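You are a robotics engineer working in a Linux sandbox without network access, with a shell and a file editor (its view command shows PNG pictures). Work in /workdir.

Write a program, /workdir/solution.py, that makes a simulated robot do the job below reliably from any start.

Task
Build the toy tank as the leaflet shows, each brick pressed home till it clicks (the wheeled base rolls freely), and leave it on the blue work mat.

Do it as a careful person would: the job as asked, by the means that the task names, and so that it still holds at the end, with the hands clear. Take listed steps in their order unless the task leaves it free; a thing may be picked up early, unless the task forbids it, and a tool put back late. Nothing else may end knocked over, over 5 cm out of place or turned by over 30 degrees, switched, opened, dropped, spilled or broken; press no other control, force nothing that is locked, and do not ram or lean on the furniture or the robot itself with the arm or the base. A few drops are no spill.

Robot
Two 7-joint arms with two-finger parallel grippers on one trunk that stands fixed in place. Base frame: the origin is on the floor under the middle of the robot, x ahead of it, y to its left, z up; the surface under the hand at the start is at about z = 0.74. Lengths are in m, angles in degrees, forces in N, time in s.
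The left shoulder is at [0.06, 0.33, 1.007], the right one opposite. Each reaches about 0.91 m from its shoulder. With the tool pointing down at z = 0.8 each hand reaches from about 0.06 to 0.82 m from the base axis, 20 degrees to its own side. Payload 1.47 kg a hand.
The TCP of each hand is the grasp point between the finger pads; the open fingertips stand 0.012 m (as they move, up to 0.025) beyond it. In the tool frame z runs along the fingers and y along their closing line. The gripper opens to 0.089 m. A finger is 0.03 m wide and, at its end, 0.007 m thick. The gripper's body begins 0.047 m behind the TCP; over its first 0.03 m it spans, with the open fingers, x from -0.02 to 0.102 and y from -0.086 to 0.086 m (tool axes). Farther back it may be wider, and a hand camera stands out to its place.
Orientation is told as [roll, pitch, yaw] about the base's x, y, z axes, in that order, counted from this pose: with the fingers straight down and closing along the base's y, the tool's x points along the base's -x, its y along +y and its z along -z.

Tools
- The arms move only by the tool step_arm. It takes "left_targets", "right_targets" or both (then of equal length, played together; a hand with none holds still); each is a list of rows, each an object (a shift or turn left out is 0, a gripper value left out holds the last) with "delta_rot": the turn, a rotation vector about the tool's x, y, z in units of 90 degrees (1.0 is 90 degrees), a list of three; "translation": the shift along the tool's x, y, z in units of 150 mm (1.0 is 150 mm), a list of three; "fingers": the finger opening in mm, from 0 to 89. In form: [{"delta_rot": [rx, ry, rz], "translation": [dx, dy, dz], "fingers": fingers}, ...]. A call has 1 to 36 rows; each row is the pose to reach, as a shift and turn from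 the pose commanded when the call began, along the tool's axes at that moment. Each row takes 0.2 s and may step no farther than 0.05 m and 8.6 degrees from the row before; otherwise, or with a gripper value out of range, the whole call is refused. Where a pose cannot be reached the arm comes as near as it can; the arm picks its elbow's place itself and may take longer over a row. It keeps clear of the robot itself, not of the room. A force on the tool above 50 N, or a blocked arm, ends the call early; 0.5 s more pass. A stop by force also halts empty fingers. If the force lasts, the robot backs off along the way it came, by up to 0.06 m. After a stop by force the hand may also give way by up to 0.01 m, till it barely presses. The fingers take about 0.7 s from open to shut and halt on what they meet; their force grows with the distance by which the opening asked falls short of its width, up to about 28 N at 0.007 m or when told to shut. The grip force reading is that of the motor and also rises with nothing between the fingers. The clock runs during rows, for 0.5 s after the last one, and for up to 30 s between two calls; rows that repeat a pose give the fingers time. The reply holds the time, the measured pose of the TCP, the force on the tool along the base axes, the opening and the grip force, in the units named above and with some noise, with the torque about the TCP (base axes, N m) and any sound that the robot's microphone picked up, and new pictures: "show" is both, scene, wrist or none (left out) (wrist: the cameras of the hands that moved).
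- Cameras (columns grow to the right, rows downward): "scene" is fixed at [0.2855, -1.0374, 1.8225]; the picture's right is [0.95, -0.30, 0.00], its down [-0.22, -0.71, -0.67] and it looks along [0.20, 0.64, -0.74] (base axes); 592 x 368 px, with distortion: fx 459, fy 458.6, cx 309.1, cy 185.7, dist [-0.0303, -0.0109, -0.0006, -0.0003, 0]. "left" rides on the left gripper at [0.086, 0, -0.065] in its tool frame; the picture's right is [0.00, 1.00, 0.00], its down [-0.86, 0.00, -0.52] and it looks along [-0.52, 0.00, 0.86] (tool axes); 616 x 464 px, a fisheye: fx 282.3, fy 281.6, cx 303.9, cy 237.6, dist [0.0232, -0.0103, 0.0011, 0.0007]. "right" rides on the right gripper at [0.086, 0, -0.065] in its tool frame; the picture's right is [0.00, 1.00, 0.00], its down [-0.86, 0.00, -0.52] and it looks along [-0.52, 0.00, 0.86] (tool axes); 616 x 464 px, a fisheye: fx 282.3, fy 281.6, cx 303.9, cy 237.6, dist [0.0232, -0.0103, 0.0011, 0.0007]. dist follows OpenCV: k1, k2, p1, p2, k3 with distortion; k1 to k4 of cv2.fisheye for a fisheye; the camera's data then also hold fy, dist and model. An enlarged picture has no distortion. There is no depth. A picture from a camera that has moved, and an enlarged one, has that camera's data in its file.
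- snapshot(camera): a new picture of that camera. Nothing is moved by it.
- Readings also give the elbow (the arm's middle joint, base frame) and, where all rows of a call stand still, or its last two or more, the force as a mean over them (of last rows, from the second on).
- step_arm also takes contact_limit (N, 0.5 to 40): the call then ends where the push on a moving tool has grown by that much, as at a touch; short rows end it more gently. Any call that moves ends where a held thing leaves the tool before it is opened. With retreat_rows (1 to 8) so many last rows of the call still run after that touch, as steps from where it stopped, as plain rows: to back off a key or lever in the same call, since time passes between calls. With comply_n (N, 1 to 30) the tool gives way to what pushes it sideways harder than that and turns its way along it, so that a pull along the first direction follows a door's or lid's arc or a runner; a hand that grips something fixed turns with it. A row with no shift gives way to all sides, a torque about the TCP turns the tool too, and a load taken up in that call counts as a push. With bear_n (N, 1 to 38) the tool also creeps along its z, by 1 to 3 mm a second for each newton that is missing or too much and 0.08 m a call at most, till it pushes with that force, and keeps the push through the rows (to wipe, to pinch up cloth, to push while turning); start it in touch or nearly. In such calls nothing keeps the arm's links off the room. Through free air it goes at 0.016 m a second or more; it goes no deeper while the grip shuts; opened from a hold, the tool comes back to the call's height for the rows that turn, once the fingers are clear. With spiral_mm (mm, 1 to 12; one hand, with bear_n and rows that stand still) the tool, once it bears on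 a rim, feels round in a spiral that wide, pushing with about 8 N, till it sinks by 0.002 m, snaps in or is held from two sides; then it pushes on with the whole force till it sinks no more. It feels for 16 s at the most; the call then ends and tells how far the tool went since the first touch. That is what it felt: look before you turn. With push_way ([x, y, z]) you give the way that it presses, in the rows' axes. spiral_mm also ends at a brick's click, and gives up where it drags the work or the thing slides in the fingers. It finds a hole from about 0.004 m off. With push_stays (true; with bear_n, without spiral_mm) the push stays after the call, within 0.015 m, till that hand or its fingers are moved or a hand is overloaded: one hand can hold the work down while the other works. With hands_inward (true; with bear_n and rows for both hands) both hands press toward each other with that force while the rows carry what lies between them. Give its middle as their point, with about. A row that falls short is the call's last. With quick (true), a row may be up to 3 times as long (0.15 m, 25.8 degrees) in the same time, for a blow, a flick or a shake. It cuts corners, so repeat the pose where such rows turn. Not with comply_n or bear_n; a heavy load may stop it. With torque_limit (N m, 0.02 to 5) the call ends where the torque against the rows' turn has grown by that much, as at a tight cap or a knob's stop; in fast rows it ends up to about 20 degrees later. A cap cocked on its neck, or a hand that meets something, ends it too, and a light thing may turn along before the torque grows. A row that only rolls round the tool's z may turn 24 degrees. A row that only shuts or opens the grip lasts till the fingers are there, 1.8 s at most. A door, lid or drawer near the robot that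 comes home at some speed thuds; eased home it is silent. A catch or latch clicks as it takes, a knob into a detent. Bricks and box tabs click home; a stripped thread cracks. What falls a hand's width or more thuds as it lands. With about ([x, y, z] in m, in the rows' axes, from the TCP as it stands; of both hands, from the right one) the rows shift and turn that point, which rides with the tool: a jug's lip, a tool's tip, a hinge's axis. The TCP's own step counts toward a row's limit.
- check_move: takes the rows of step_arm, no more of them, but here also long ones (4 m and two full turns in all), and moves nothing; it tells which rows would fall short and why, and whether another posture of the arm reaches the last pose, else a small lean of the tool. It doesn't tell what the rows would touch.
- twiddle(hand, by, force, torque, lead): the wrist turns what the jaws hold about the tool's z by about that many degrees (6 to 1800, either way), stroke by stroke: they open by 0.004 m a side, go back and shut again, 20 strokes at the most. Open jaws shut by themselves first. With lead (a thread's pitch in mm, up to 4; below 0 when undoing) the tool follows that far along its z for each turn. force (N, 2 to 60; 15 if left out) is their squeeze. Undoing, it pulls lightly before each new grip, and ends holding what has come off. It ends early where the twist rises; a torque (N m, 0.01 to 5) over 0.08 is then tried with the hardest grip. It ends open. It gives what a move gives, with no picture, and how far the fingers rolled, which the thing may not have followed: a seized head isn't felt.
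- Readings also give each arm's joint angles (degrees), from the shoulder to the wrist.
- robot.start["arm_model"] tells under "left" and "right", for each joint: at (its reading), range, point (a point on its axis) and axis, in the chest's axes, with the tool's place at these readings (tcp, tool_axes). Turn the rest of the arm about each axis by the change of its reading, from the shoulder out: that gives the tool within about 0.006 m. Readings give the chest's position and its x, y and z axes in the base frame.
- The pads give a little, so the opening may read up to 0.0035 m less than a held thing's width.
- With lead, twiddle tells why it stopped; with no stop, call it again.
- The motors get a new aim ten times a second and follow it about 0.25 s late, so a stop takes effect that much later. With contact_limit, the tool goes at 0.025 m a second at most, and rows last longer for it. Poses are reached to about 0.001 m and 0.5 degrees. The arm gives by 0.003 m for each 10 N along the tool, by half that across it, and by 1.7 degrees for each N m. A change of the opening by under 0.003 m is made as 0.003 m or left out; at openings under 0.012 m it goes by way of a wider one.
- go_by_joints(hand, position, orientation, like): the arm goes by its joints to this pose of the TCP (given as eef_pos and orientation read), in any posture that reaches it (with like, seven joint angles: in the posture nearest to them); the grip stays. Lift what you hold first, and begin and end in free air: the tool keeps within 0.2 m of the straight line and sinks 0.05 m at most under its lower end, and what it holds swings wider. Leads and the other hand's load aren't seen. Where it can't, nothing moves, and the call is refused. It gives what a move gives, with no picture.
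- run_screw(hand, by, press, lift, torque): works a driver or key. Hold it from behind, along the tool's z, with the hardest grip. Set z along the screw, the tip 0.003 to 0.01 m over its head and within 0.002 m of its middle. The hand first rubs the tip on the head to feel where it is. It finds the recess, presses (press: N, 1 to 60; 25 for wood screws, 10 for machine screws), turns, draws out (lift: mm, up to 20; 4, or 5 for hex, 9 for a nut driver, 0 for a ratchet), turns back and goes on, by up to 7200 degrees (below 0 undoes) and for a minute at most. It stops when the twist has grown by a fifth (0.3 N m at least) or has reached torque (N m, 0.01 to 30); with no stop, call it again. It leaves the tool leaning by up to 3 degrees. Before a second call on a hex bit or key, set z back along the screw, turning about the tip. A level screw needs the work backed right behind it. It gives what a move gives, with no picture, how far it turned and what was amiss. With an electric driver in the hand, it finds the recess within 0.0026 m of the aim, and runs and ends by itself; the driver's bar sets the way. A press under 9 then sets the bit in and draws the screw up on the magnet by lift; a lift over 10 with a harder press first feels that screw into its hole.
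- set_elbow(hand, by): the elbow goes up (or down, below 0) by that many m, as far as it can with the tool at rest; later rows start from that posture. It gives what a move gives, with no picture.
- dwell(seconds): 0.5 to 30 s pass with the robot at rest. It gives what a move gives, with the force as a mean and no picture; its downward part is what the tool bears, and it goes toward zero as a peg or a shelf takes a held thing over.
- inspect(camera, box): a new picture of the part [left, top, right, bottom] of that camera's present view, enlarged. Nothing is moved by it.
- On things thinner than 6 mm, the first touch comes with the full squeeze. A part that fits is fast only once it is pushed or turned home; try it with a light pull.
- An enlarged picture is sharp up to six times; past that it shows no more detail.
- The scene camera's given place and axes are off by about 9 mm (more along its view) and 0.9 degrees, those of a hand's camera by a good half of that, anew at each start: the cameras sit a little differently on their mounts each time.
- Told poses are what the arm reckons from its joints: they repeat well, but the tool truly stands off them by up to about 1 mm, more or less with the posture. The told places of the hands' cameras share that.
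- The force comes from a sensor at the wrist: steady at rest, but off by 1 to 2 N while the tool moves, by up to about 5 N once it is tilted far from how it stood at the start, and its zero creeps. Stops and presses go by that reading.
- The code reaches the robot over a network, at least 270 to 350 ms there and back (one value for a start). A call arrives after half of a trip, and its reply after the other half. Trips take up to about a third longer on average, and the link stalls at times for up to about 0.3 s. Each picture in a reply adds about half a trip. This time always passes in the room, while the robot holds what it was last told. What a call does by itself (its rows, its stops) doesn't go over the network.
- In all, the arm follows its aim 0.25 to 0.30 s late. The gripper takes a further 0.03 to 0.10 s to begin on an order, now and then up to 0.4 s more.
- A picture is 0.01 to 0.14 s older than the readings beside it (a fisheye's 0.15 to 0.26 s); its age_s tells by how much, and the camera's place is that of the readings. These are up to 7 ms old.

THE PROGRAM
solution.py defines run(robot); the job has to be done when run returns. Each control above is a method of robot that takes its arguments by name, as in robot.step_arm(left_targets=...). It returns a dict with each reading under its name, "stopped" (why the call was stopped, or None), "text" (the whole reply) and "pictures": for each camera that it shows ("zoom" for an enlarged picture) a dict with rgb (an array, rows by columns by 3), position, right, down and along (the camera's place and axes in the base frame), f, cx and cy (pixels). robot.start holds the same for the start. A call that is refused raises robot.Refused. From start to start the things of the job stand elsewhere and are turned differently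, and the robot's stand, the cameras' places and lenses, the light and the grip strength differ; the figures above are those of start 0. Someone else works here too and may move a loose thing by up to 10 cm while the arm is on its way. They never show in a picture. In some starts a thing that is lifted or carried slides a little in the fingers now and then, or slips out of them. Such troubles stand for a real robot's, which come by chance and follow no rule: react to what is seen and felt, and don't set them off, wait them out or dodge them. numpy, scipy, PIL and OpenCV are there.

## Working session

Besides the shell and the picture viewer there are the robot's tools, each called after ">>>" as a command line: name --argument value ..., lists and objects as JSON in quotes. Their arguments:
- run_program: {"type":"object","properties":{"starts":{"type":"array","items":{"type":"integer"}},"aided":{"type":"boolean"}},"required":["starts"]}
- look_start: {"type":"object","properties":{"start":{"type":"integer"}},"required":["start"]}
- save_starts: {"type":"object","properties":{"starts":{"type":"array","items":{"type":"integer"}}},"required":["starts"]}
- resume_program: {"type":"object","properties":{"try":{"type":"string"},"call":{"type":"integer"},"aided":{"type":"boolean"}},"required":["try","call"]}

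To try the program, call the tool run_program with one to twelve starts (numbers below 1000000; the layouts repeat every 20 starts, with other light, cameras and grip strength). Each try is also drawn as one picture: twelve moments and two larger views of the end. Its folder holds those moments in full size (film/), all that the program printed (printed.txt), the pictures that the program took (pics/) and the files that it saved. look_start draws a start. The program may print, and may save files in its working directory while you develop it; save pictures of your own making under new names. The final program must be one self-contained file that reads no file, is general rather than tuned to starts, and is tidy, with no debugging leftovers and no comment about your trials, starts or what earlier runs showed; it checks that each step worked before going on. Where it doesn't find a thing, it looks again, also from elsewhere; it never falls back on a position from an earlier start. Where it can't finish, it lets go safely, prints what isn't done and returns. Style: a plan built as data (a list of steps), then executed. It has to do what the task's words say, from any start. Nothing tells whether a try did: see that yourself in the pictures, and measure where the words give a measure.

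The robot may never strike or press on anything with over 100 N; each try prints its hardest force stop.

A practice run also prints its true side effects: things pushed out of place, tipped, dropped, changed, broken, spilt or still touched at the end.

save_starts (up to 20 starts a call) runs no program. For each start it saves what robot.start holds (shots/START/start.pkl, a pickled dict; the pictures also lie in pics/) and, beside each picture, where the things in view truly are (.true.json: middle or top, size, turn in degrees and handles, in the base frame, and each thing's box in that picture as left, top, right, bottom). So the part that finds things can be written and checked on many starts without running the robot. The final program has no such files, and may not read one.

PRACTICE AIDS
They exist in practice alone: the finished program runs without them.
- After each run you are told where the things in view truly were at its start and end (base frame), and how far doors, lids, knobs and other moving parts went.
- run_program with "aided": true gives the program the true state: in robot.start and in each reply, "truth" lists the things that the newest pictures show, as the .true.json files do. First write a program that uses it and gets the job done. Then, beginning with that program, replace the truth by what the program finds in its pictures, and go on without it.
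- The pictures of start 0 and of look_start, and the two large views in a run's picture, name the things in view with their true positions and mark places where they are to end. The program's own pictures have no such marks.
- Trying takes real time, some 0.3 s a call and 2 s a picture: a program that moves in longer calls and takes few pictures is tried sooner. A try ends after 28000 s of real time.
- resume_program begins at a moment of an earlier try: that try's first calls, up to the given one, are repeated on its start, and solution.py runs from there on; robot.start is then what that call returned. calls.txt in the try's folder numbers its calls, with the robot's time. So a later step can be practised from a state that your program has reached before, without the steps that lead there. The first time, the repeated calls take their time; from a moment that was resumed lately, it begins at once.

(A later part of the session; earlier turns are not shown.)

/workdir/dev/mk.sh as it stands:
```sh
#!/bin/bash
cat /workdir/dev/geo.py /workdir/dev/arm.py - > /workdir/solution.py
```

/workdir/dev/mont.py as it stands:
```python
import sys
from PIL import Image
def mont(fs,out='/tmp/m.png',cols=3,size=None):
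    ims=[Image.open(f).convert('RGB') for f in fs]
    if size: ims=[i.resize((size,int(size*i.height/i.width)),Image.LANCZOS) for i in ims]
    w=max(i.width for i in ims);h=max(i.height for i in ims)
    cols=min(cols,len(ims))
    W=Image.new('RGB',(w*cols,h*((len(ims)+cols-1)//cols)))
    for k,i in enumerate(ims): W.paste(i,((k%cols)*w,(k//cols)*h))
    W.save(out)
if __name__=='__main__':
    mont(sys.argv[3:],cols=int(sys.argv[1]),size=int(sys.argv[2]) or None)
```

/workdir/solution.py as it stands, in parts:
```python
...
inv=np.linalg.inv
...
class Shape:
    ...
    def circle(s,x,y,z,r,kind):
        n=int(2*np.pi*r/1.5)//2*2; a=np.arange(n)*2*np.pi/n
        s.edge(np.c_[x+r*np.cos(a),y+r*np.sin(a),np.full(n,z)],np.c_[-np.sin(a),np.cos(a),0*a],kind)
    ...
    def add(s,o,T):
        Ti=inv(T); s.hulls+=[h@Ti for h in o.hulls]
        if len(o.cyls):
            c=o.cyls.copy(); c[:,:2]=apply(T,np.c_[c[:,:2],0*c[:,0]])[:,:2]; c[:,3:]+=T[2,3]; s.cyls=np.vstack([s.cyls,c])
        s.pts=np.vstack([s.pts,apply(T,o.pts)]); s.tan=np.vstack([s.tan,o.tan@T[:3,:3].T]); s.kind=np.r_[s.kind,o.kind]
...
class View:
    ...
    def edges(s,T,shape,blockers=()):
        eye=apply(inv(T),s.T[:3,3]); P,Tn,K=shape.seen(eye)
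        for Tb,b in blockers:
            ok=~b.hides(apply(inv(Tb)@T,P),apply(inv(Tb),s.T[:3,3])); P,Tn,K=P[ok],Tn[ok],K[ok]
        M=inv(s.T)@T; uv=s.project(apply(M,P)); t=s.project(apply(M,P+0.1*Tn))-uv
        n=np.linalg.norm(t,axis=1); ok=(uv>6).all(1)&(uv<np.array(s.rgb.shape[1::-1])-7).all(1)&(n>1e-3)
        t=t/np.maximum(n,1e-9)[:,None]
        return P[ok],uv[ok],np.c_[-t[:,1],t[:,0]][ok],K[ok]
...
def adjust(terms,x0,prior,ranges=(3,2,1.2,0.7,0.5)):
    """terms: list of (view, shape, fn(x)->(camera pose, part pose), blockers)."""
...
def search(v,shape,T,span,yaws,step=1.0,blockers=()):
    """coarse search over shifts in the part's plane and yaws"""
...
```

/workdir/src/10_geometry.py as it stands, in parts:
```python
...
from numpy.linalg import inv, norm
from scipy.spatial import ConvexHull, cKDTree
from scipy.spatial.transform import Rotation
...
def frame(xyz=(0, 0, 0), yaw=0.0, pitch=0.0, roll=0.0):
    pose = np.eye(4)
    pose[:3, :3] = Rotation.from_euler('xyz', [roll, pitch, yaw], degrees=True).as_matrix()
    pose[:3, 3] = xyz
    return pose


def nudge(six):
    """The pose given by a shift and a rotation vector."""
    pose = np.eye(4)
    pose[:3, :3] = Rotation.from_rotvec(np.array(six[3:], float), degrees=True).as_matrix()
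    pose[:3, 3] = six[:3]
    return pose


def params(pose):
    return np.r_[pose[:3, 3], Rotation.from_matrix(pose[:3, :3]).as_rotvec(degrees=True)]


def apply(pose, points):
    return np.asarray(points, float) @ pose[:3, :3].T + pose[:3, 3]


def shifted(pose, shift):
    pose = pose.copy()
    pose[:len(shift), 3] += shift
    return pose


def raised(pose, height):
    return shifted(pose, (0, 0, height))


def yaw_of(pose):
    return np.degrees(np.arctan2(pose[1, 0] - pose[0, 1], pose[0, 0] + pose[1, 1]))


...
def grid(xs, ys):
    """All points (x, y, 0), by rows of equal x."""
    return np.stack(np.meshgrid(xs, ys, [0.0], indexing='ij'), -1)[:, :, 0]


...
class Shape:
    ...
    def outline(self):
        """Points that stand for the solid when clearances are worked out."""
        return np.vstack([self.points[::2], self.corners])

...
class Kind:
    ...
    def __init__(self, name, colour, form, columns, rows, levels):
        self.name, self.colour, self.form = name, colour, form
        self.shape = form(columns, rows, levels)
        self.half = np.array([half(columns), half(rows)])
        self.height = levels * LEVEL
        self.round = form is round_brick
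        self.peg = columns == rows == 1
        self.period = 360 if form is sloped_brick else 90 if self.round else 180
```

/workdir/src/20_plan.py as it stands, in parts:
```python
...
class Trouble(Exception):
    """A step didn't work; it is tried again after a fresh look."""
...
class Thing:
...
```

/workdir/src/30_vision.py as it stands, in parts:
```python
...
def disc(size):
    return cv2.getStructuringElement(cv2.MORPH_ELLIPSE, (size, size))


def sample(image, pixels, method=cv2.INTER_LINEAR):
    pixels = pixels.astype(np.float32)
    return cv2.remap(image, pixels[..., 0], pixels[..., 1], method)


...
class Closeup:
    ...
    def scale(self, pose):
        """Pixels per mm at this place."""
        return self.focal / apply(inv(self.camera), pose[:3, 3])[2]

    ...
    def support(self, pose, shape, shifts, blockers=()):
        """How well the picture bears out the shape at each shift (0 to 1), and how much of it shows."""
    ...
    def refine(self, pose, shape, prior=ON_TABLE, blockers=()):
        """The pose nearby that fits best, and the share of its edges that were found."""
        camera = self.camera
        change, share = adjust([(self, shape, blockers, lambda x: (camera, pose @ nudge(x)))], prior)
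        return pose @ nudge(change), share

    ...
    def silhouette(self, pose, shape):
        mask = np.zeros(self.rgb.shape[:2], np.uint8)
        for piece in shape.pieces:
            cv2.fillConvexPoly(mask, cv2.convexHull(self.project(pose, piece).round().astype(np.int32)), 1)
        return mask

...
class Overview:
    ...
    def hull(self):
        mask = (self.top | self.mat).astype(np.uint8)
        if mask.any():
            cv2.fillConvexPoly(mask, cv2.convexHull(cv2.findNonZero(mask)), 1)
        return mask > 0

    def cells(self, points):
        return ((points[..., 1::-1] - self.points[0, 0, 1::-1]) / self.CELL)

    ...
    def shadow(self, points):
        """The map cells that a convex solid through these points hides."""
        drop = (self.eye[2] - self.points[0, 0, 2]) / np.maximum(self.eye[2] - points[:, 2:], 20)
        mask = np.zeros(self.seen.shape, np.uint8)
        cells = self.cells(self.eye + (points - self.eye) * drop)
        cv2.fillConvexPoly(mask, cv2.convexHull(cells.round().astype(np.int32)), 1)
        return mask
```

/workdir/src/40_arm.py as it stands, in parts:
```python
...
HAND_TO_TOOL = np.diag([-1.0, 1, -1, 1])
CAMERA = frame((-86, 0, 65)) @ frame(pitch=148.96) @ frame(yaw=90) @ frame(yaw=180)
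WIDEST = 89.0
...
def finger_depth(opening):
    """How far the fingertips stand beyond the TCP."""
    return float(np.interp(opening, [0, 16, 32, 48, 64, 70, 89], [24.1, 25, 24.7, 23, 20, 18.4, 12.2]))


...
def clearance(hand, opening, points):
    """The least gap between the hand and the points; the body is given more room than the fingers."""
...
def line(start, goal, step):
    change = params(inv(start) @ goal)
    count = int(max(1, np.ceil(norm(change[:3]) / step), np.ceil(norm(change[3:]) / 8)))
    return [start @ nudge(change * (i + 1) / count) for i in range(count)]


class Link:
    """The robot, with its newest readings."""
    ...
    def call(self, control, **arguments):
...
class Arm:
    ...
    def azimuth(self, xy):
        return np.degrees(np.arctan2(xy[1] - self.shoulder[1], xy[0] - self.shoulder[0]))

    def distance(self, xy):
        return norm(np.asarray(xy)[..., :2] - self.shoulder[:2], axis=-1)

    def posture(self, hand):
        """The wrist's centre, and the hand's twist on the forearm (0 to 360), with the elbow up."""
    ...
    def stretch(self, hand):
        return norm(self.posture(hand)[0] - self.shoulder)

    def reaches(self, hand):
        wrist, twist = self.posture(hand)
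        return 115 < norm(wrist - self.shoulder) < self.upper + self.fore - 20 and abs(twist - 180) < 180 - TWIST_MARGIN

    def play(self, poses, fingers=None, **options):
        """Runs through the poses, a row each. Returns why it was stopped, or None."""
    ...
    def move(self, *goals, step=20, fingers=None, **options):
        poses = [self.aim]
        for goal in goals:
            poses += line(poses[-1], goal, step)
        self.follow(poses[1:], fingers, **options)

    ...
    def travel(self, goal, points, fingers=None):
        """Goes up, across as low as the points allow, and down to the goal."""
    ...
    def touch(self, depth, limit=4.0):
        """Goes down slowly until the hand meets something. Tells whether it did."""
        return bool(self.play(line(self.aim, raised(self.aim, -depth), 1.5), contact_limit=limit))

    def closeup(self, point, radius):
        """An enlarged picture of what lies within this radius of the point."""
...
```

```bash
cd /workdir/src && python - <<'E'
s=open('40_arm.py').read()
s=s.replace("CAMERA = frame((-86, 0, 65)) @ frame(pitch=148.96) @ frame(yaw=90) @ frame(yaw=180)","CAMERA = frame((-86, 0, 65), yaw=90, roll=148.96)")
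open('40_arm.py','w').write(s)
s=open('10_geometry.py').read()
s=s.replace("""        self.name, self.colour, self.form = name, colour, form
        self.shape = form(columns, rows, levels)
""","""        self.name, self.colour, self.model = name, colour, (form, columns, rows, levels)
        self.shape = form(columns, rows, levels)
""")
s+="""        a, b = self.half * (0.7 if self.round else 1) - 1.5
        self.footprint = grid(np.linspace(-a, a, columns + 1), np.linspace(-b, b, rows + 1)).reshape(-1, 3)
"""
open('10_geometry.py','w').write(s)
E
cat > 35_identify.py <<'E'


# ------------------------------------------------------------------------------------ recognition


def colour_of(view, pose, shape, white, blockers=()):
    """A part's hue (two numbers) and darkness, measured against the table's top."""
    mask = view.silhouette(pose, shape)
    for place, blocker in [(view.hand, view.fingers), *blockers]:
        if blocker is not view.fingers:
            mask[view.silhouette(place, blocker) > 0] = 0
    pixels = view.smooth[cv2.erode(mask, disc(2 * int(view.scale(pose)) + 1)) > 0]
    if len(pixels) < 30:
        return None
    light = (pixels / white) ** 2.2 * (0.68, 0.58, 0.38)
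    return light


def tell_colour(light):  # DBG<
    r, g, b = light.mean(0)
    dark = np.percentile(light.mean(1), 25)
    a, y = r - g, (r + g) / 2 - b
    if np.hypot(a, y) < 0.025:
        return ('dark', 'grey')
    if a < 0:
        return ('green', 'lime')
    return ('yellow', 'beige', 'brown', 'dark', 'grey')  # DBG>


def identify(view, overview, blob, covered, ground, known, loose_height=False):
    """The biggest part that explains some of a blob of the overview, or None."""
    centres = overview.points[blob]
    middle = np.r_[centres[:, :2].mean(0), ground(centres.mean(0))]
    shifts = (centres - middle) * (1, 1, 0)
    headings = view.headings(middle, norm(shifts, axis=1).max() + 8)
    room = cv2.dilate(covered.astype(np.uint8), disc(5))
    blockers = [(thing.pose, thing.shape) for thing in known if norm(thing.xy - middle[:2]) < 170]
    guesses = []
    for kind in sorted({kind.model: kind for kind in KINDS}.values(), key=lambda kind: -len(kind.shape.points)):
        if guesses and 0.3 * len(kind.shape.points) < 0.6 * max(guess[0] for guess in guesses):
            break
        turns = [0] if kind.peg else range(0, 90, 10) if kind.round else np.add.outer(headings, range(0, kind.period, 90)).ravel()
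        for turn in turns:
            pose = frame(middle, turn)
            fits = sample(room, overview.cells(apply(pose, kind.footprint) + shifts[:, None]), cv2.INTER_NEAREST).all(1)
            if fits.any():
                scores, shown = view.support(pose, kind.shape, shifts[fits], blockers)
                guesses.append(((scores.max() - 0.2) * shown, scores.max(), kind, shifted(pose, shifts[fits][scores.argmax()])))
    best, tried = None, []
    for merit, score, kind, pose in sorted(guesses, key=lambda guess: -guess[0]):
        if kind in tried:
            continue
        tried.append(kind)
        pose[2, 3] = ground(pose[:2, 3])
        pose, share = view.refine(pose, kind.shape, (9, 9, 8 if loose_height else 0.8, 0.7, 0.7, 5), blockers)
        shown = view.edges(pose, kind.shape, blockers)[3].sum()
        light = colour_of(view, pose, kind.shape, overview.white, blockers)
        dbg_guess(kind, pose, merit, score, share, shown, light)  # DBG
        kinds = [other for other in KINDS if other.model == kind.model and light is not None and other.colour in tell_colour(light)]
        if kinds and share > GOOD_FIT and (best is None or (share - 0.45) * shown > best[0]):
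            best = (share - 0.45) * shown, Thing(kinds[0], pose)
        if len(tried) == 4:
            break
    return best and best[1]
E
cat > 50_table.py <<'E'


# ------------------------------------------------------------------------------------------ table

MAT_THICKNESS = 2.0
LEAFLET_HEIGHT, LEAFLET_LEAN = 270.0, 27.0
SURVEY_HEIGHT = 260.0


class Table:
    """What is known about the table and the things on it."""

    def __init__(self):
        self.height = 740.0
        self.low, self.high = np.full(2, np.inf), np.full(2, -np.inf)
        self.mat, self.mat_half = None, None
        self.leaflet = np.zeros((0, 3))
        self.loose = []
        self.tank = None
        self.strange = np.zeros((0, 3))

    def things(self):
        return self.loose + ([self.tank] if self.tank else [])

    def inside_mat(self, points):
        """How far inside the mat's rim these points are."""
        points = np.asarray(points)[..., :2]
        return (self.mat_half - np.abs((points - self.mat[:2, 3]) @ self.mat[:2, :2])).min(-1)

    def ground(self, xy):
        return self.height + MAT_THICKNESS * (self.inside_mat(xy) > 0)

    def obstacles(self, without=None):
        """Points on all that a hand must keep clear of; the table's two ends count as walls."""
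        walls = grid(np.arange(0, 1200, 20), (self.low[1] - 5, self.high[1] + 5)).reshape(-1, 3) + (0, 0, 1500)
        return np.vstack([walls, self.leaflet, self.strange] + [thing.outline() for thing in self.things() if thing is not without])

    def note_extent(self, overview):
        if overview.top.any():
            low, high = np.percentile(overview.points[overview.top][:, :2], (0.1, 99.9), axis=0)
            self.low, self.high = np.minimum(self.low, low), np.maximum(self.high, high)

    def note_mat(self, overview):
        """Tells whether the whole mat is in this overview."""
        points = overview.points[overview.mat][:, :2].astype(np.float32)
        if len(points) * overview.CELL ** 2 < 6000:
            return False
        middle, size, turn = cv2.minAreaRect(points)
        self.mat, self.mat_half = frame((*middle, self.height + MAT_THICKNESS), turn), np.array(size) / 2 + 2
        return bool(overview.seen[cv2.dilate(overview.mat.astype(np.uint8), disc(9)) > 0].all())

    def note_leaflet(self, overview):
        """Finds the leaflet by its foot: the long straight rim of what covers the table behind the mat."""
        rough = (overview.seen & ~overview.top & ~overview.mat).astype(np.uint8)
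        rough = cv2.morphologyEx(cv2.morphologyEx(rough, cv2.MORPH_CLOSE, disc(11)), cv2.MORPH_OPEN, disc(9))
        depths, sides = np.arange(100, 340, 2.0), np.arange(-420, 420, 2.0)
        best = 0, None
        for turn in range(-30, 31):
            place = frame(self.mat[:3, 3], turn)
            band = sample(rough, overview.cells(apply(place, grid(depths, sides))), cv2.INTER_NEAREST).astype(int)
            rim = band[10:] - band[:-10]
            row = rim.sum(1).argmax()
            if rim[row].sum() > best[0]:
                best = rim[row].sum(), (place @ frame((depths[row + 5], 0, 0)), band[row + 10:row + 40].mean(0))
        if best[0] * 2 < 200:
            return False
        foot, cover = best[1]
        total = np.cumsum(cover - 0.5)
        end = (total - np.minimum.accumulate(total)).argmax()
        start = total[:end].argmin()
        face = grid(np.arange(0, LEAFLET_HEIGHT + 1, 15), np.linspace(sides[start] - 12, sides[end] + 12, 30)).reshape(-1, 3)
        self.leaflet = apply(foot, np.c_[face[:, 0] * np.tan(np.radians(LEAFLET_LEAN)) - 5, face[:, 1], face[:, 0]])
        dbg_log('leaflet', foot[:2, 3] - self.mat[:2, 3], yaw_of(foot), sides[start], sides[end], best[0])  # DBG
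        return True

    def blobs(self, overview, covered):
        """The patches of an overview that nothing known accounts for, biggest first."""
        known = np.zeros(covered.shape, np.uint8)
        for points in [thing.outline() for thing in self.things()] + [self.leaflet]:
            if len(points):
                known |= overview.shadow(points)
        near = norm(overview.points[..., :2] - overview.eye[:2], axis=2) < 340
        rest = covered & overview.seen & near & (cv2.dilate(overview.hull().astype(np.uint8), disc(7)) > 0)
        rest = cv2.morphologyEx((rest & (cv2.dilate(known, disc(7)) == 0)).astype(np.uint8), cv2.MORPH_OPEN, disc(9))
        _, labels, stats, _ = cv2.connectedComponentsWithStats(rest)
        return [labels == i for i in np.argsort(-stats[:, 4]) if i and stats[i, 4] * overview.CELL ** 2 > 170]

    def forget_moved(self, overview):
        bare = (overview.top | overview.mat).astype(np.uint8)
        for thing in list(self.loose):
            if sample(bare, overview.cells(apply(thing.pose, thing.kind.footprint))[None], cv2.INTER_NEAREST).mean() > 0.45:
                self.loose.remove(thing)
        if len(self.strange):
            in_sight = sample(overview.seen.astype(np.uint8), overview.cells(self.strange)[None], cv2.INTER_NEAREST)[0]
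            self.strange = self.strange[(in_sight == 0) | (norm(self.strange[:, :2] - overview.eye[:2], axis=1) > 330)]

    def look_over(self, arm, enough=None):
        """Takes stock of what the hand's camera shows from here, or of as much as is enough."""
        overview = arm.overview(self.height)
        self.note_extent(overview)
        if overview.white is None:
            return overview
        self.forget_moved(overview)
        covered = overview.covered()
        for blob in self.blobs(overview, covered):
            points = overview.points[blob]
            middle, radius = cv2.minEnclosingCircle(points[:, :2].astype(np.float32))
            view = arm.closeup((*middle, self.height), min(radius + 12, 130))
            rest = [blob]
            while rest:
                thing = identify(view, overview, rest[0], covered, self.ground, self.things(), not arm.calibrated)
                dbg_found(view, thing)  # DBG
                if thing is None or any(norm(thing.xy - other.xy) < 10 for other in self.things()):
                    self.strange = np.vstack([self.strange, overview.points[rest.pop(0)][::7] + (0, 0, 33)])
                    continue
                self.loose.append(thing)
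                if enough and enough(thing):
                    return overview
                rest = [patch for patch in self.blobs(overview, covered) if (patch & np.any(rest, 0)).any()]
        return overview
E
cat > 60_setup.py <<'E'


# ------------------------------------------------------------------------------------------ robot


class Worker:
    """The two arms at the table: looking round, and moving loose parts."""

    def __init__(self, robot):
        self.link = Link(robot)
        self.left, self.right = Arm(self.link, 'left'), Arm(self.link, 'right')
        self.table = Table()
        self.out = {self.left, self.right}

    def park(self, arm):
        """Takes a hand to its own side, high and out of the other's way."""
        if arm in self.out:
            y = np.clip(arm.shoulder[1] * 1.65, self.table.low[1] + 180, self.table.high[1] - 180)
            xy = arm.shoulder[0] + 260, y
            arm.travel(frame((*xy, self.table.height + SURVEY_HEIGHT), arm.azimuth(xy) + 180), self.table.obstacles())
            self.out.remove(arm)

    def go(self, arm, goal, fingers=None, without=None):
        self.park(self.left if arm is self.right else self.right)
        self.out.add(arm)
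        arm.travel(goal, self.table.obstacles(without), fingers)

    def hover(self, arm, xy, yaw, height=SURVEY_HEIGHT, pitch=0):
        """Holds the open hand high over a place, or as near to it as is easy."""
        hand = frame((xy[0], np.clip(xy[1], self.table.low[1] + 150, self.table.high[1] - 150), self.table.height + height), yaw, pitch)
        while arm.stretch(hand) > arm.upper + arm.fore - 45:
            hand = shifted(hand, 0.03 * (arm.shoulder[:2] - hand[:2, 3]))
        twist = arm.posture(hand)[1]
        hand = frame(hand[:3, 3], yaw + np.clip(twist, 30, 330) - twist, pitch)
        self.go(arm, hand, WIDEST)

    def find_mat(self):
        """Finds the table's ends, the mat and the leaflet behind it."""
        table = self.table
        for arm in (self.left, self.right):
            self.link.call('set_elbow', hand=arm.side, by=0.1)
            overview = arm.overview(table.height)
            table.note_extent(overview)
            table.note_mat(overview)
        for dx, dy in ((0, 0), (0, 0), (-40, 40), (30, -40), (-70, -80), (60, 80)):
            x, y = (500, 0) if table.mat is None else table.mat[:2, 3]
            self.hover(self.right, (x - 70 + dx, y + dy), 0, SURVEY_HEIGHT + 60, -12)
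            overview = self.right.overview(table.height)
            table.note_extent(overview)
            whole = table.note_mat(overview)
            dbg_overview(overview, table)  # DBG
            if whole and table.note_leaflet(overview):
                return overview
        raise Trouble('the mat and the leaflet were not found')

    def feel_table(self, overview):
        """Learns the table's height by touching a bare spot of the mat."""
        room = cv2.distanceTransform(overview.mat.astype(np.uint8), cv2.DIST_L2, 5)
        x, y, _ = overview.points[np.unravel_index(np.argmax(np.minimum(room, 40) - 0.05 * self.right.distance(overview.points)), room.shape)]
        arm = self.right
        self.go(arm, frame((x, y, self.table.height + 70), arm.azimuth((x, y)) - 90), 20)
        for depth in (35, 35):
            if arm.play(line(arm.aim, raised(arm.aim, -depth), 4), contact_limit=4):
                break
        arm.move(raised(arm.aim, 5))
        if not arm.touch(9):
            raise Trouble('the mat was not felt')
        self.table.height = arm.pose[2, 3] - finger_depth(arm.opening) - MAT_THICKNESS
        arm.move(raised(arm.aim, 50))
        dbg_log('table', self.table.height, self.table.low, self.table.high)  # DBG

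    def stations(self, arm):
        """Places and headings from which a hand's camera covers its side of the table."""
        x, y = self.table.mat[:2, 3]
        if arm is self.right:
            return [((x - 20, y + dy), -90) for dy in (10, -240, -470)]
        return [((x - 20, y + dy), 90) for dy in (290, 510)]

    def calibration_poses(self, arm, thing):
        hands = [frame((*thing.xy, self.table.height + height), arm.azimuth(thing.xy) + twist) @ frame((ahead, aside, 0))
                 for twist, height, ahead, aside in ((270, 170, 0, 0), (270, 95, 30, 45), (180, 90, 0, 0), (90, 95, 30, 0))]
        obstacles = self.table.obstacles()
        fine = all(arm.reaches(hand) and arm.stretch(hand) > 200 and clearance(hand, WIDEST, obstacles) > 10 for hand in hands)
        return hands if fine and len(thing.kind.footprint) >= 15 and self.table.inside_mat(thing.xy) < -50 else None

    def calibrate(self, arm):
        """Finds how the camera sits on the hand, by looking at one big part from several sides."""
        table = self.table
        for xy, yaw in self.stations(arm)[::-1] * 2:
            known = list(table.loose)
            self.hover(arm, xy, yaw)
            table.look_over(arm, lambda thing: self.calibration_poses(arm, thing))
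            seen, table.loose, table.strange = table.loose[len(known):], known, table.strange[:0]
            hands = seen and self.calibration_poses(arm, seen[-1])
            if hands and self.calibrate_on(arm, seen[-1], hands):
                return
            arm.mount = CAMERA
        raise Trouble(f'the {arm.side} camera could not be calibrated')

    def calibrate_on(self, arm, thing, hands):
        place = frame((*thing.xy, self.table.height), yaw_of(thing.pose))
        steps = np.arange(-10, 10.1, 1.0)
        views, share = [], 0
        for hand in hands:
            self.go(arm, hand)
            view = arm.closeup(raised(place, thing.kind.height)[:3, 3], norm(thing.kind.half) + 28)
            shifts = np.vstack([(grid(steps, steps).reshape(-1, 3) + (0, 0, dz)) for dz in range(-12, 13, 3)])
            seen = view.search([place @ frame(yaw=turn) for turn in (-1.5, 0, 1.5)], thing.shape, shifts)
            seen, share = view.refine(seen, thing.shape, (9, 9, 9, 2, 2, 3))
            if share < GOOD_FIT:
                return False
            views.append((view, inv(view.camera) @ seen))
            arm.mount, place = solve_mount(views, place)
        sights = [(view, thing.shape, (), lambda x, hand=view.hand: (hand @ arm.mount @ nudge(x[:6]), place @ nudge(x[6:])))
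                  for view, _ in views]
        x, share = adjust(sights, (5, 5, 5, 1, 1, 1, 5, 5, 0.02, 0.02, 0.02, 2))
        misses = [norm((view.hand @ arm.mount @ seen)[:3, 3] - place[:3, 3]) for view, seen in views]
        arm.mount = arm.mount @ nudge(x[:6])
        arm.calibrated = max(misses) < 1.5
        dbg_log('mount', arm.side, thing.kind.name, params(inv(CAMERA) @ arm.mount), x, share, np.array(misses))  # DBG
        return arm.calibrated

    def survey(self, arms, shift=(0, 0)):
        for arm in arms:
            for xy, yaw in self.stations(arm):
                self.hover(arm, np.add(xy, shift), yaw)
                overview = self.table.look_over(arm)
                dbg_overview(overview, self.table)  # DBG


def solve_mount(views, place):
    """The camera's pose on the hand, and the part's on the table, that agree best with the views."""
    def poses(x):
        return CAMERA @ nudge(x[:6]), shifted(place, x[6:8]) @ frame(yaw=x[8])

    def misses(x):
        mount, part = poses(x)
        return np.concatenate([params(inv(part) @ view.hand @ mount @ seen) / 0.3 for view, seen in views]
                              + [x[:6] / (5, 5, 8, 0.6, 0.6, 0.6)])

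    return poses(least_squares(misses, np.zeros(9), diff_step=None, x_scale=1.0).x)
E
sed -i 's/^from scipy.spatial import ConvexHull, cKDTree/from scipy.optimize import least_squares\nfrom scipy.spatial import ConvexHull, cKDTree/' 10_geometry.py
cat > ../dev/debug.py <<'E'


import pickle, time
np.set_printoptions(precision=2, suppress=True, linewidth=200)
DBG = dict(log=None, n=0, pics=[], t0=time.time(), link=None)
def dbg_log(*a):
    if DBG['log'] is None: DBG['log'] = open('log.txt', 'w')
    t = DBG['link'].reply['time'] if DBG['link'] else 0
    print('[%.0f|%.0f]' % (t, time.time() - DBG['t0']), *[('%.2f' % x if isinstance(x, float) else x) for x in a], file=DBG['log'], flush=True)
def dbg_reply(arm, reply):
    DBG['link'] = arm.link
    extra = [l for l in reply['text'].split('\n') if l and not l.startswith(('left_', 'right_', 'chest', 'time', 'right joints allow', 'left joints allow'))]
    extra = [l for l in extra if 'grown by' not in l and not l.startswith('stops so far')]
    if extra: dbg_log('  reply', arm.side, ' | '.join(extra)[:300])
def dbg_picture(arm, what, picture, hand, a, b):
    DBG['n'] += 1
    p = dict(picture); p['rgb'] = cv2.imencode('.png', p['rgb'])[1]
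    pickle.dump(dict(side=arm.side, what=what, picture=p, hand=hand, mount=arm.mount, opening=arm.opening, a=a, b=b, t=arm.link.reply['time'], joints=arm.link.reply[arm.side + '_joint angles']), open('p%03d.pkl' % DBG['n'], 'wb'))
def dbg_guess(kind, pose, merit, score, share, shown, light):
    dbg_log('    guess', DBG['n'], kind.name, pose[:3, 3], 'merit %.0f score %.2f share %.2f shown %.0f' % (merit, score, share, shown))
def dbg_found(view, thing):
    dbg_log('  found', DBG['n'], thing and (thing.kind.name, thing.pose[:3, 3], round(yaw_of(thing.pose), 1)))
def dbg_draw(view, items, name):
    im = np.ascontiguousarray((255 * (view.rgb / 255.) ** 0.6).astype(np.uint8))
    for i, (pose, shape) in enumerate(items):
        others = [it for j, it in enumerate(items) if j != i]
        for u in view.edges(pose, shape, others)[1]:
            cv2.circle(im, tuple(np.round(u * 16).astype(int).tolist()), 9, ((255, 0, 0), (0, 255, 255), (255, 0, 255))[i % 3], -1, cv2.LINE_AA, 4)
    cv2.imwrite('v%03d_%s.jpg' % (DBG['n'], name), im[..., ::-1], [cv2.IMWRITE_JPEG_QUALITY, 93])
def dbg_overview(o, table):
    im = np.clip(o.colours, 0, 255).astype(np.uint8); im[~o.seen] //= 3
    for m, c in ((o.top, (0, 255, 0)), (o.mat, (0, 255, 255))):
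        cv2.drawContours(im, cv2.findContours(m.astype(np.uint8), cv2.RETR_LIST, cv2.CHAIN_APPROX_NONE)[0], -1, c, 1)
    for P, c in [(table.leaflet, (255, 0, 255)), (table.strange, (255, 0, 0))] + [(apply(t.pose, t.kind.footprint), (255, 255, 0)) for t in table.things()]:
        for u in o.cells(P): cv2.circle(im, tuple(u.round().astype(int).tolist()), 1, c, -1)
    cv2.imwrite('o%03d.jpg' % DBG['n'], im[::-1, ::-1, ::-1])
E
cat > ../dev/build.py <<'E'
"""build.py [final] [extra.py]: joins src/*.py into solution.py; 'final' strips the debug lines."""
import sys, glob, re
final = 'final' in sys.argv[1:]
text = ''.join(open(f).read() for f in sorted(glob.glob('/workdir/src/*.py')))
if final:
    text = re.sub(r'[^\n]*# DBG<.*?# DBG>\n', '', text, flags=re.S)
    text = re.sub(r'[^\n]*# DBG\n', '', text)
else:
    text += open('/workdir/dev/debug.py').read()
    for f in sys.argv[1:]: text += '\n' + open(f).read()
compile(text, 'solution.py', 'exec')
open('/workdir/solution.py', 'w').write(text)
E
cat > ../dev/t_survey.py <<'E'
def run(robot):
    w = Worker(robot)
    try:
        front = w.find_mat()
        w.hover(w.right, w.table.mat[:2,3]+(-130,0), 0, 230, -35)
        L=w.table.leaflet; w.right.closeup(L.mean(0), 260)
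        for f in (0.25,0.75):
            for g in (0.3,0.72): w.right.closeup(L.reshape(-1,30,3)[int(g*18),int(f*30)], 125)
        w.feel_table(front)
        w.calibrate(w.right); w.survey([w.right])
        w.calibrate(w.left); w.survey([w.left])
        w.park(w.left)
    except Trouble as t:
        print('TROUBLE', t)
    print(len(w.table.loose), len(w.table.strange), time.time()-DBG['t0'])
    pickle.dump([(t.kind.name,t.pose) for t in w.table.loose], open('things.pkl','wb'))
E
cd /workdir; python dev/build.py dev/t_survey.py
```

```text
(no output)
```

>>> run_program --starts '[2]'

```text
start 2: the program ran to its end; ended at 135 s after 83 calls; force stops 0; side effects: none; picture: runs/018_start2/film.png
truly, at the start (base frame, m): blue work mat top [0.45, -0.1, 0.742], turned -90.0 degrees; dark grey wheeled base middle [0.613, -0.382, 0.758], turned 103.0 degrees; black two-by-six building plate middle [0.534, 0.212, 0.745], turned 10.0 degrees; black two-by-six building plate middle [0.346, 0.199, 0.745], turned -105.0 degrees; black two-by-six building plate middle [0.296, -0.335, 0.745], turned 125.0 degrees; green two-by-six brick middle [0.329, 0.314, 0.752], turned -99.0 degrees; green two-by-six brick middle [0.463, 0.082, 0.752], turned -179.0 degrees; yellow round brick middle [0.334, 0.453, 0.752], turned 101.0 degrees; yellow round brick middle [0.372, -0.383, 0.752], turned -85.0 degrees; green two-by-four sloped brick middle [0.286, -0.016, 0.752], turned -95.0 degrees; beige two-by-four building plate middle [0.457, -0.551, 0.745], turned -159.0 degrees; grey round brick middle [0.249, 0.202, 0.752], turned 117.0 degrees; light green two-by-four sloped brick middle [0.48, -0.4, 0.752], turned 79.0 degrees; light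 green two-by-four brick middle [0.263, 0.107, 0.752], turned -76.0 degrees; brown round brick middle [0.265, -0.437, 0.752], turned -130.0 degrees; dark grey one-by-eight brick middle [0.264, -0.143, 0.752], turned 130.0 degrees
truly, at the end (base frame, m): blue work mat top [0.45, -0.1, 0.742], turned -90.0 degrees; dark grey wheeled base middle [0.613, -0.382, 0.758], turned 103.0 degrees; black two-by-six building plate middle [0.534, 0.212, 0.745], turned 10.0 degrees; black two-by-six building plate middle [0.346, 0.199, 0.745], turned -105.0 degrees; black two-by-six building plate middle [0.296, -0.335, 0.745], turned 125.0 degrees; green two-by-six brick middle [0.329, 0.314, 0.752], turned -99.0 degrees; green two-by-six brick middle [0.463, 0.082, 0.752], turned -179.0 degrees; yellow round brick middle [0.334, 0.453, 0.752], turned 101.0 degrees; yellow round brick middle [0.372, -0.383, 0.752], turned -85.0 degrees; green two-by-four sloped brick middle [0.286, -0.016, 0.752], turned -95.0 degrees; beige two-by-four building plate middle [0.457, -0.551, 0.745], turned -159.0 degrees; grey round brick middle [0.249, 0.202, 0.752], turned 117.0 degrees; light green two-by-four sloped brick middle [0.48, -0.4, 0.752], turned 79.0 degrees; light green two-by-four brick middle [0.263, 0.107, 0.752], turned -76.0 degrees; brown round brick middle [0.265, -0.437, 0.752], turned -130.0 degrees; dark grey one-by-eight brick middle [0.264, -0.143, 0.752], turned 130.0 degrees
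18 272 125.52592372894287
```

```bash
cd /workdir; cd runs/018_start2; grep -v guess log.txt | cut -c1-220; python ../../dev/mont.py 3 640 o*.jpg
```

```text
[14|12] leaflet [157.9   -5.51] -2.00 -382.00 262.00 243
[29|25]   reply right stopped in row 4 (right hand): the force on the tool changed by as much as was asked; the commanded pose now lies on the row's line, as far along as the tool got
[33|27]   reply right stopped in row 6 (right hand): the force on the tool changed by as much as was asked; the commanded pose now lies on the row's line, as far along as the tool got
[35|27] table 740.68 [ 212.93 -587.35] [762.97 583.19]
[39|32]   found 10 None
[39|34]   found 11 ('black 2x6 plate', array([ 292.39, -337.63,  740.3 ]), np.float64(35.8))
[39|36]   found 12 ('green slope', array([ 476.01, -402.09,  736.29]), np.float64(79.0))
[58|48] mount right green slope [ 0.85 -0.01 -3.84  0.26  0.61  0.36] [-0.83 -0.88 -0.13 -0.33  0.31 -0.33 -0.39  0.14  0.   -0.   -0.    0.35] 0.77 [0.41 0.44 0.66 0.42]
[67|54]   found 18 ('dark grey 1x8 brick', array([ 264.38, -141.39,  740.08]), np.float64(130.5))
[67|56]   found 19 ('green slope', array([285.1 , -14.32, 740.7 ]), np.float64(-94.3))
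[67|58]   found 20 ('green 2x6 brick', array([462.46,  84.15, 741.38]), np.float64(1.0))
[67|59]   found 21 ('light green 2x4 brick', array([261.26, 109.1 , 740.47]), np.float64(14.3))
[67|61]   found 22 ('beige round plate', array([ 477.72, -283.86,  740.47]), np.float64(8.9))
[67|62]   found 23 None
[67|63]   found 24 ('grey round brick', array([294.67,  30.94, 740.66]), np.float64(-0.0))
[76|67]   found 26 ('black 2x6 plate', array([ 296.61, -333.87,  740.05]), np.float64(35.9))
[76|69]   found 27 None
[76|71]   found 28 ('green slope', array([ 480.79, -398.02,  740.46]), np.float64(78.9))
[76|72]   found 29 ('green 2x3 plate', array([ 372.53, -535.92,  740.02]), np.float64(165.4))
[76|74]   found 30 ('beige 2x4 plate', array([ 458.95, -548.92,  739.71]), np.float64(110.9))
[76|76]   found 31 ('brown round brick', array([ 267.15, -435.59,  740.36]), np.float64(50.1))
[76|77]   found 32 ('yellow round brick', array([ 372.85, -381.76,  740.6 ]), np.float64(0.0))
[84|81]   found 34 None
[95|89]   found 36 ('green 2x6 brick', array([329.31, 315.55, 736.76]), np.float64(81.1))
[117|104] mount left green 2x6 brick [-1.07 -2.05 -4.89 -0.51  0.64 -0.16] [-0.24 -0.8   0.3  -0.24  0.09 -0.01 -0.01 -0.06  0.    0.   -0.    0.03] 0.91 [0.78 0.49 0.1  0.26]
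[121|110]   found 42 ('green 2x6 brick', array([326.43, 314.3 , 740.39]), np.float64(81.8))
[121|111]   found 43 ('black 2x6 plate', array([532.03, 213.04, 740.19]), np.float64(100.5))
[121|113]   found 44 None
[121|115]   found 45 ('light green 1x3 brick', array([425.45, 217.55, 740.65]), np.float64(100.0))
[121|116]   found 46 ('grey round brick', array([630.89, 304.2 , 740.58]), np.float64(0.0))
[121|117]   found 47 ('yellow round brick', array([246.66, 201.08, 740.65]), np.float64(0.0))
[128|122]   found 49 None
[128|124]   found 50 ('yellow round brick', array([332.  , 451.95, 740.68]), np.float64(-0.0))
```

View /tmp/m.png

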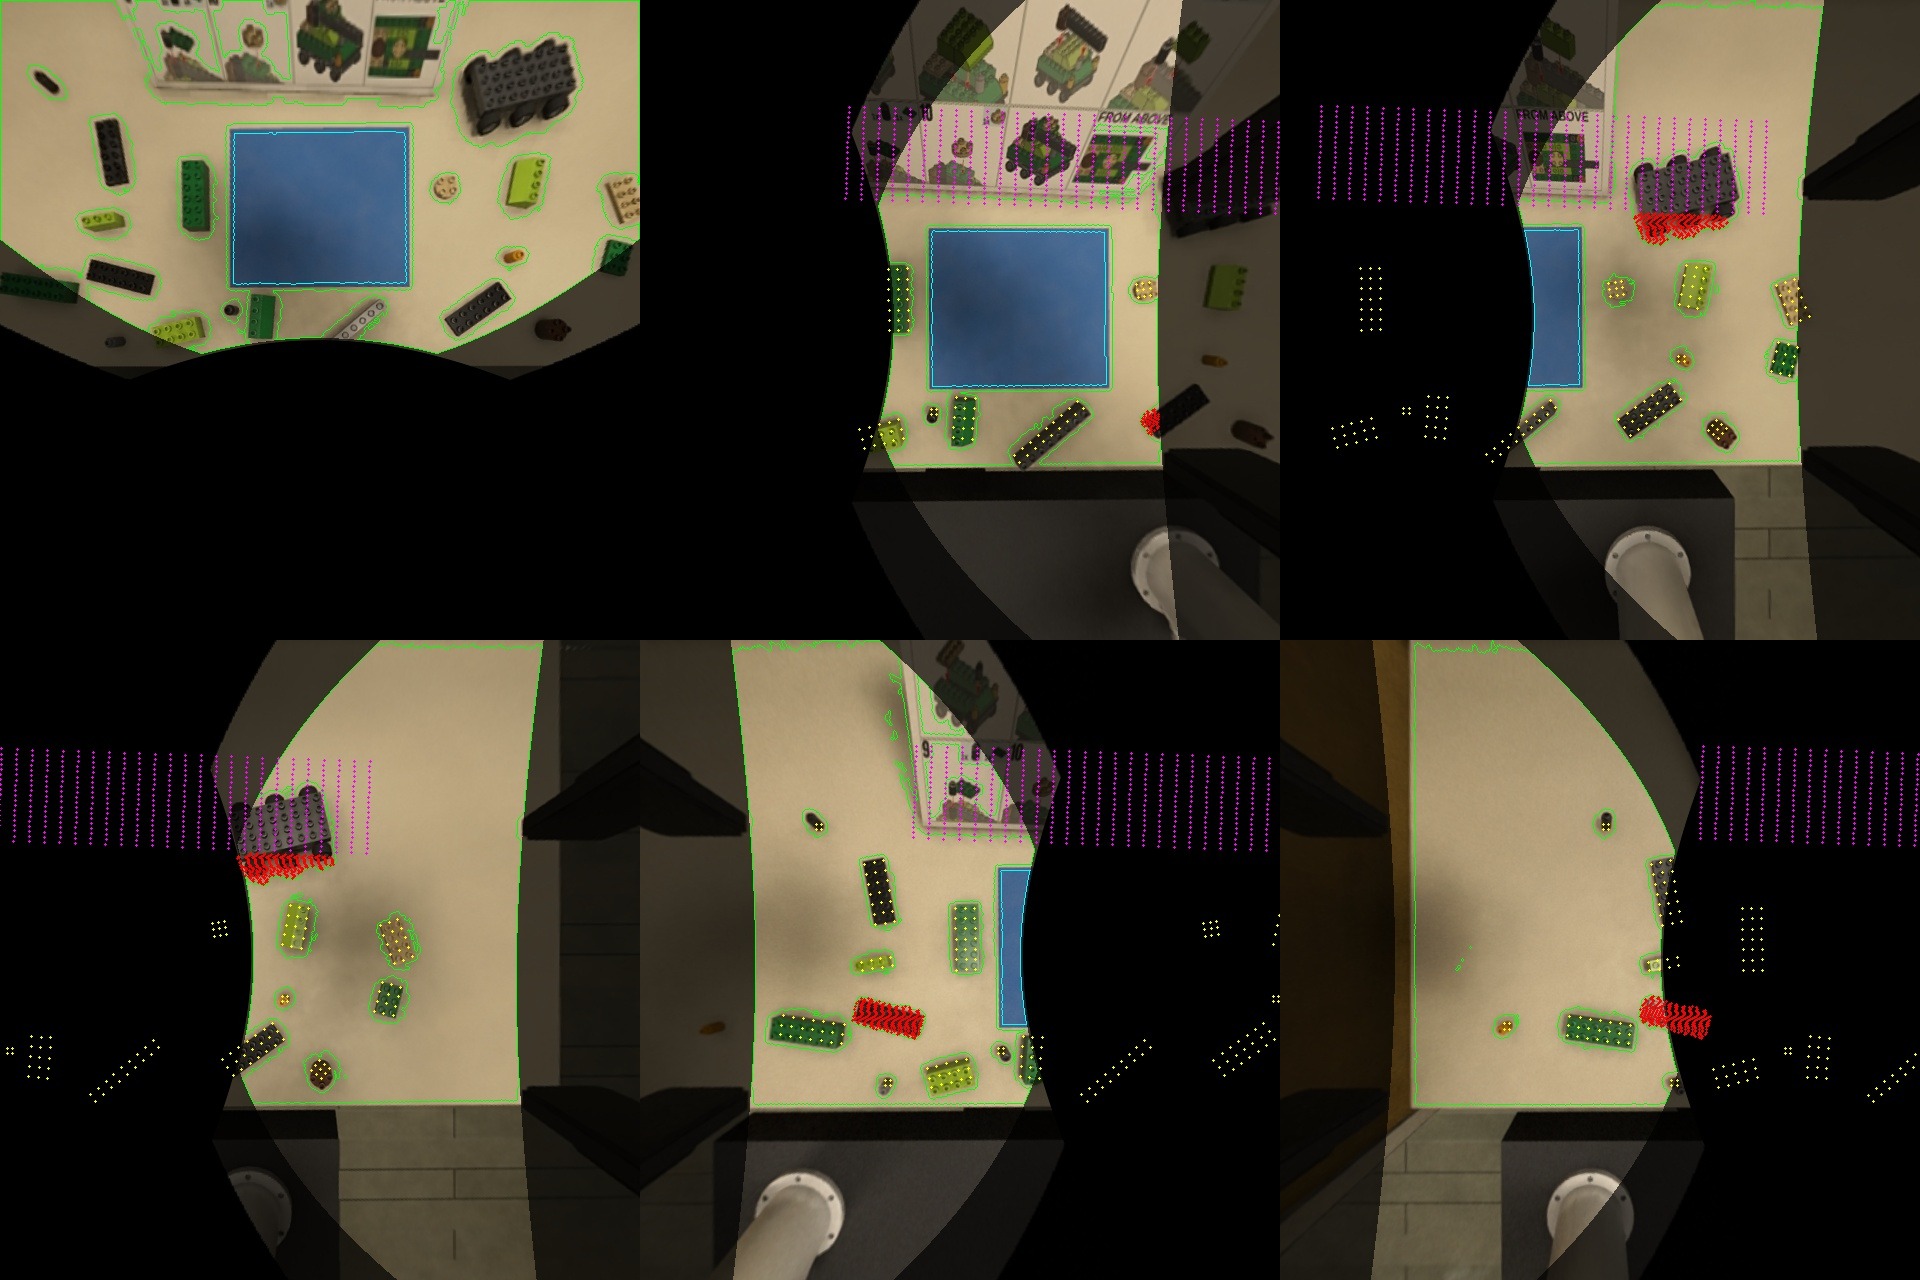

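```bash
cd /workdir/src && python - <<'E'
s=open('50_table.py').read()
a=s.index("        depths, sides = np.arange(100, 340"); b=s.index("    def blobs(")
s=s[:a]+'''        depths, sides = np.arange(90, 340, 2.0), np.arange(-420, 420, 2.0)
        best, foot = 0, None
        for turn in range(-30, 31):
            place = frame(self.mat[:3, 3], turn)
            band = sample(rough, overview.cells(apply(place, grid(depths, sides))), cv2.INTER_NEAREST).astype(float)
            rim = cv2.blur(band[8:] - band[:-8], (int(LEAFLET_WIDTH / 2), 5), borderType=cv2.BORDER_CONSTANT)
            row, column = np.unravel_index(rim.argmax(), rim.shape)
            if rim[row, column] > best:
                best, foot = rim[row, column], place @ frame((depths[row + 4], sides[column], 0))
        if best < 0.5:
            return False
        face = grid(np.arange(0, LEAFLET_HEIGHT + 1, 15), np.linspace(-0.53, 0.53, 30) * LEAFLET_WIDTH).reshape(-1, 3)
        self.leaflet = apply(foot, np.c_[face[:, 0] * np.tan(np.radians(LEAFLET_LEAN)), face[:, 1], face[:, 0]])
        dbg_log('leaflet', foot[:2, 3] - self.mat[:2, 3], yaw_of(foot), best)  # DBG
        return True

'''+s[b:]
s=s.replace("LEAFLET_HEIGHT, LEAFLET_LEAN = 270.0, 27.0","LEAFLET_WIDTH, LEAFLET_HEIGHT, LEAFLET_LEAN = 420.0, 270.0, 27.0")
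open('50_table.py','w').write(s)
s=open('35_identify.py').read()
s=s.replace("""    if np.hypot(a, y) < 0.025:
        return ('dark', 'grey')
    if a < 0:
        return ('green', 'lime')
    return ('yellow', 'beige', 'brown', 'dark', 'grey')""","""    if a < -0.02:
        return ('green', 'lime')
    return ('yellow', 'beige', 'brown', 'dark', 'grey')""")
open('35_identify.py','w').write(s)
s=open('40_arm.py').read()
s=s.replace("""        return bool(self.play(line(self.aim, raised(self.aim, -depth), 1.5), contact_limit=limit))
""","""        start = self.aim
        met = self.play(line(start, raised(start, -depth), 1.5), contact_limit=limit)
        if met and 'force on the tool changed' not in met:
            raise Trouble(f'the {self.side} hand was stopped: {met}')
        self.aim = raised(start, self.aim[2, 3] - start[2, 3])
        return bool(met)
""")
open('40_arm.py','w').write(s)
s=open('60_setup.py').read()
s=s.replace("""            whole = table.note_mat(overview)
            dbg_overview(overview, table)  # DBG
            if whole and table.note_leaflet(overview):
""","""            if table.note_mat(overview) and table.note_leaflet(overview):
                dbg_overview(overview, table)  # DBG
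""")
open('60_setup.py','w').write(s)
E
cd /workdir; python dev/build.py dev/t_survey.py
```

```text
(no output)
```

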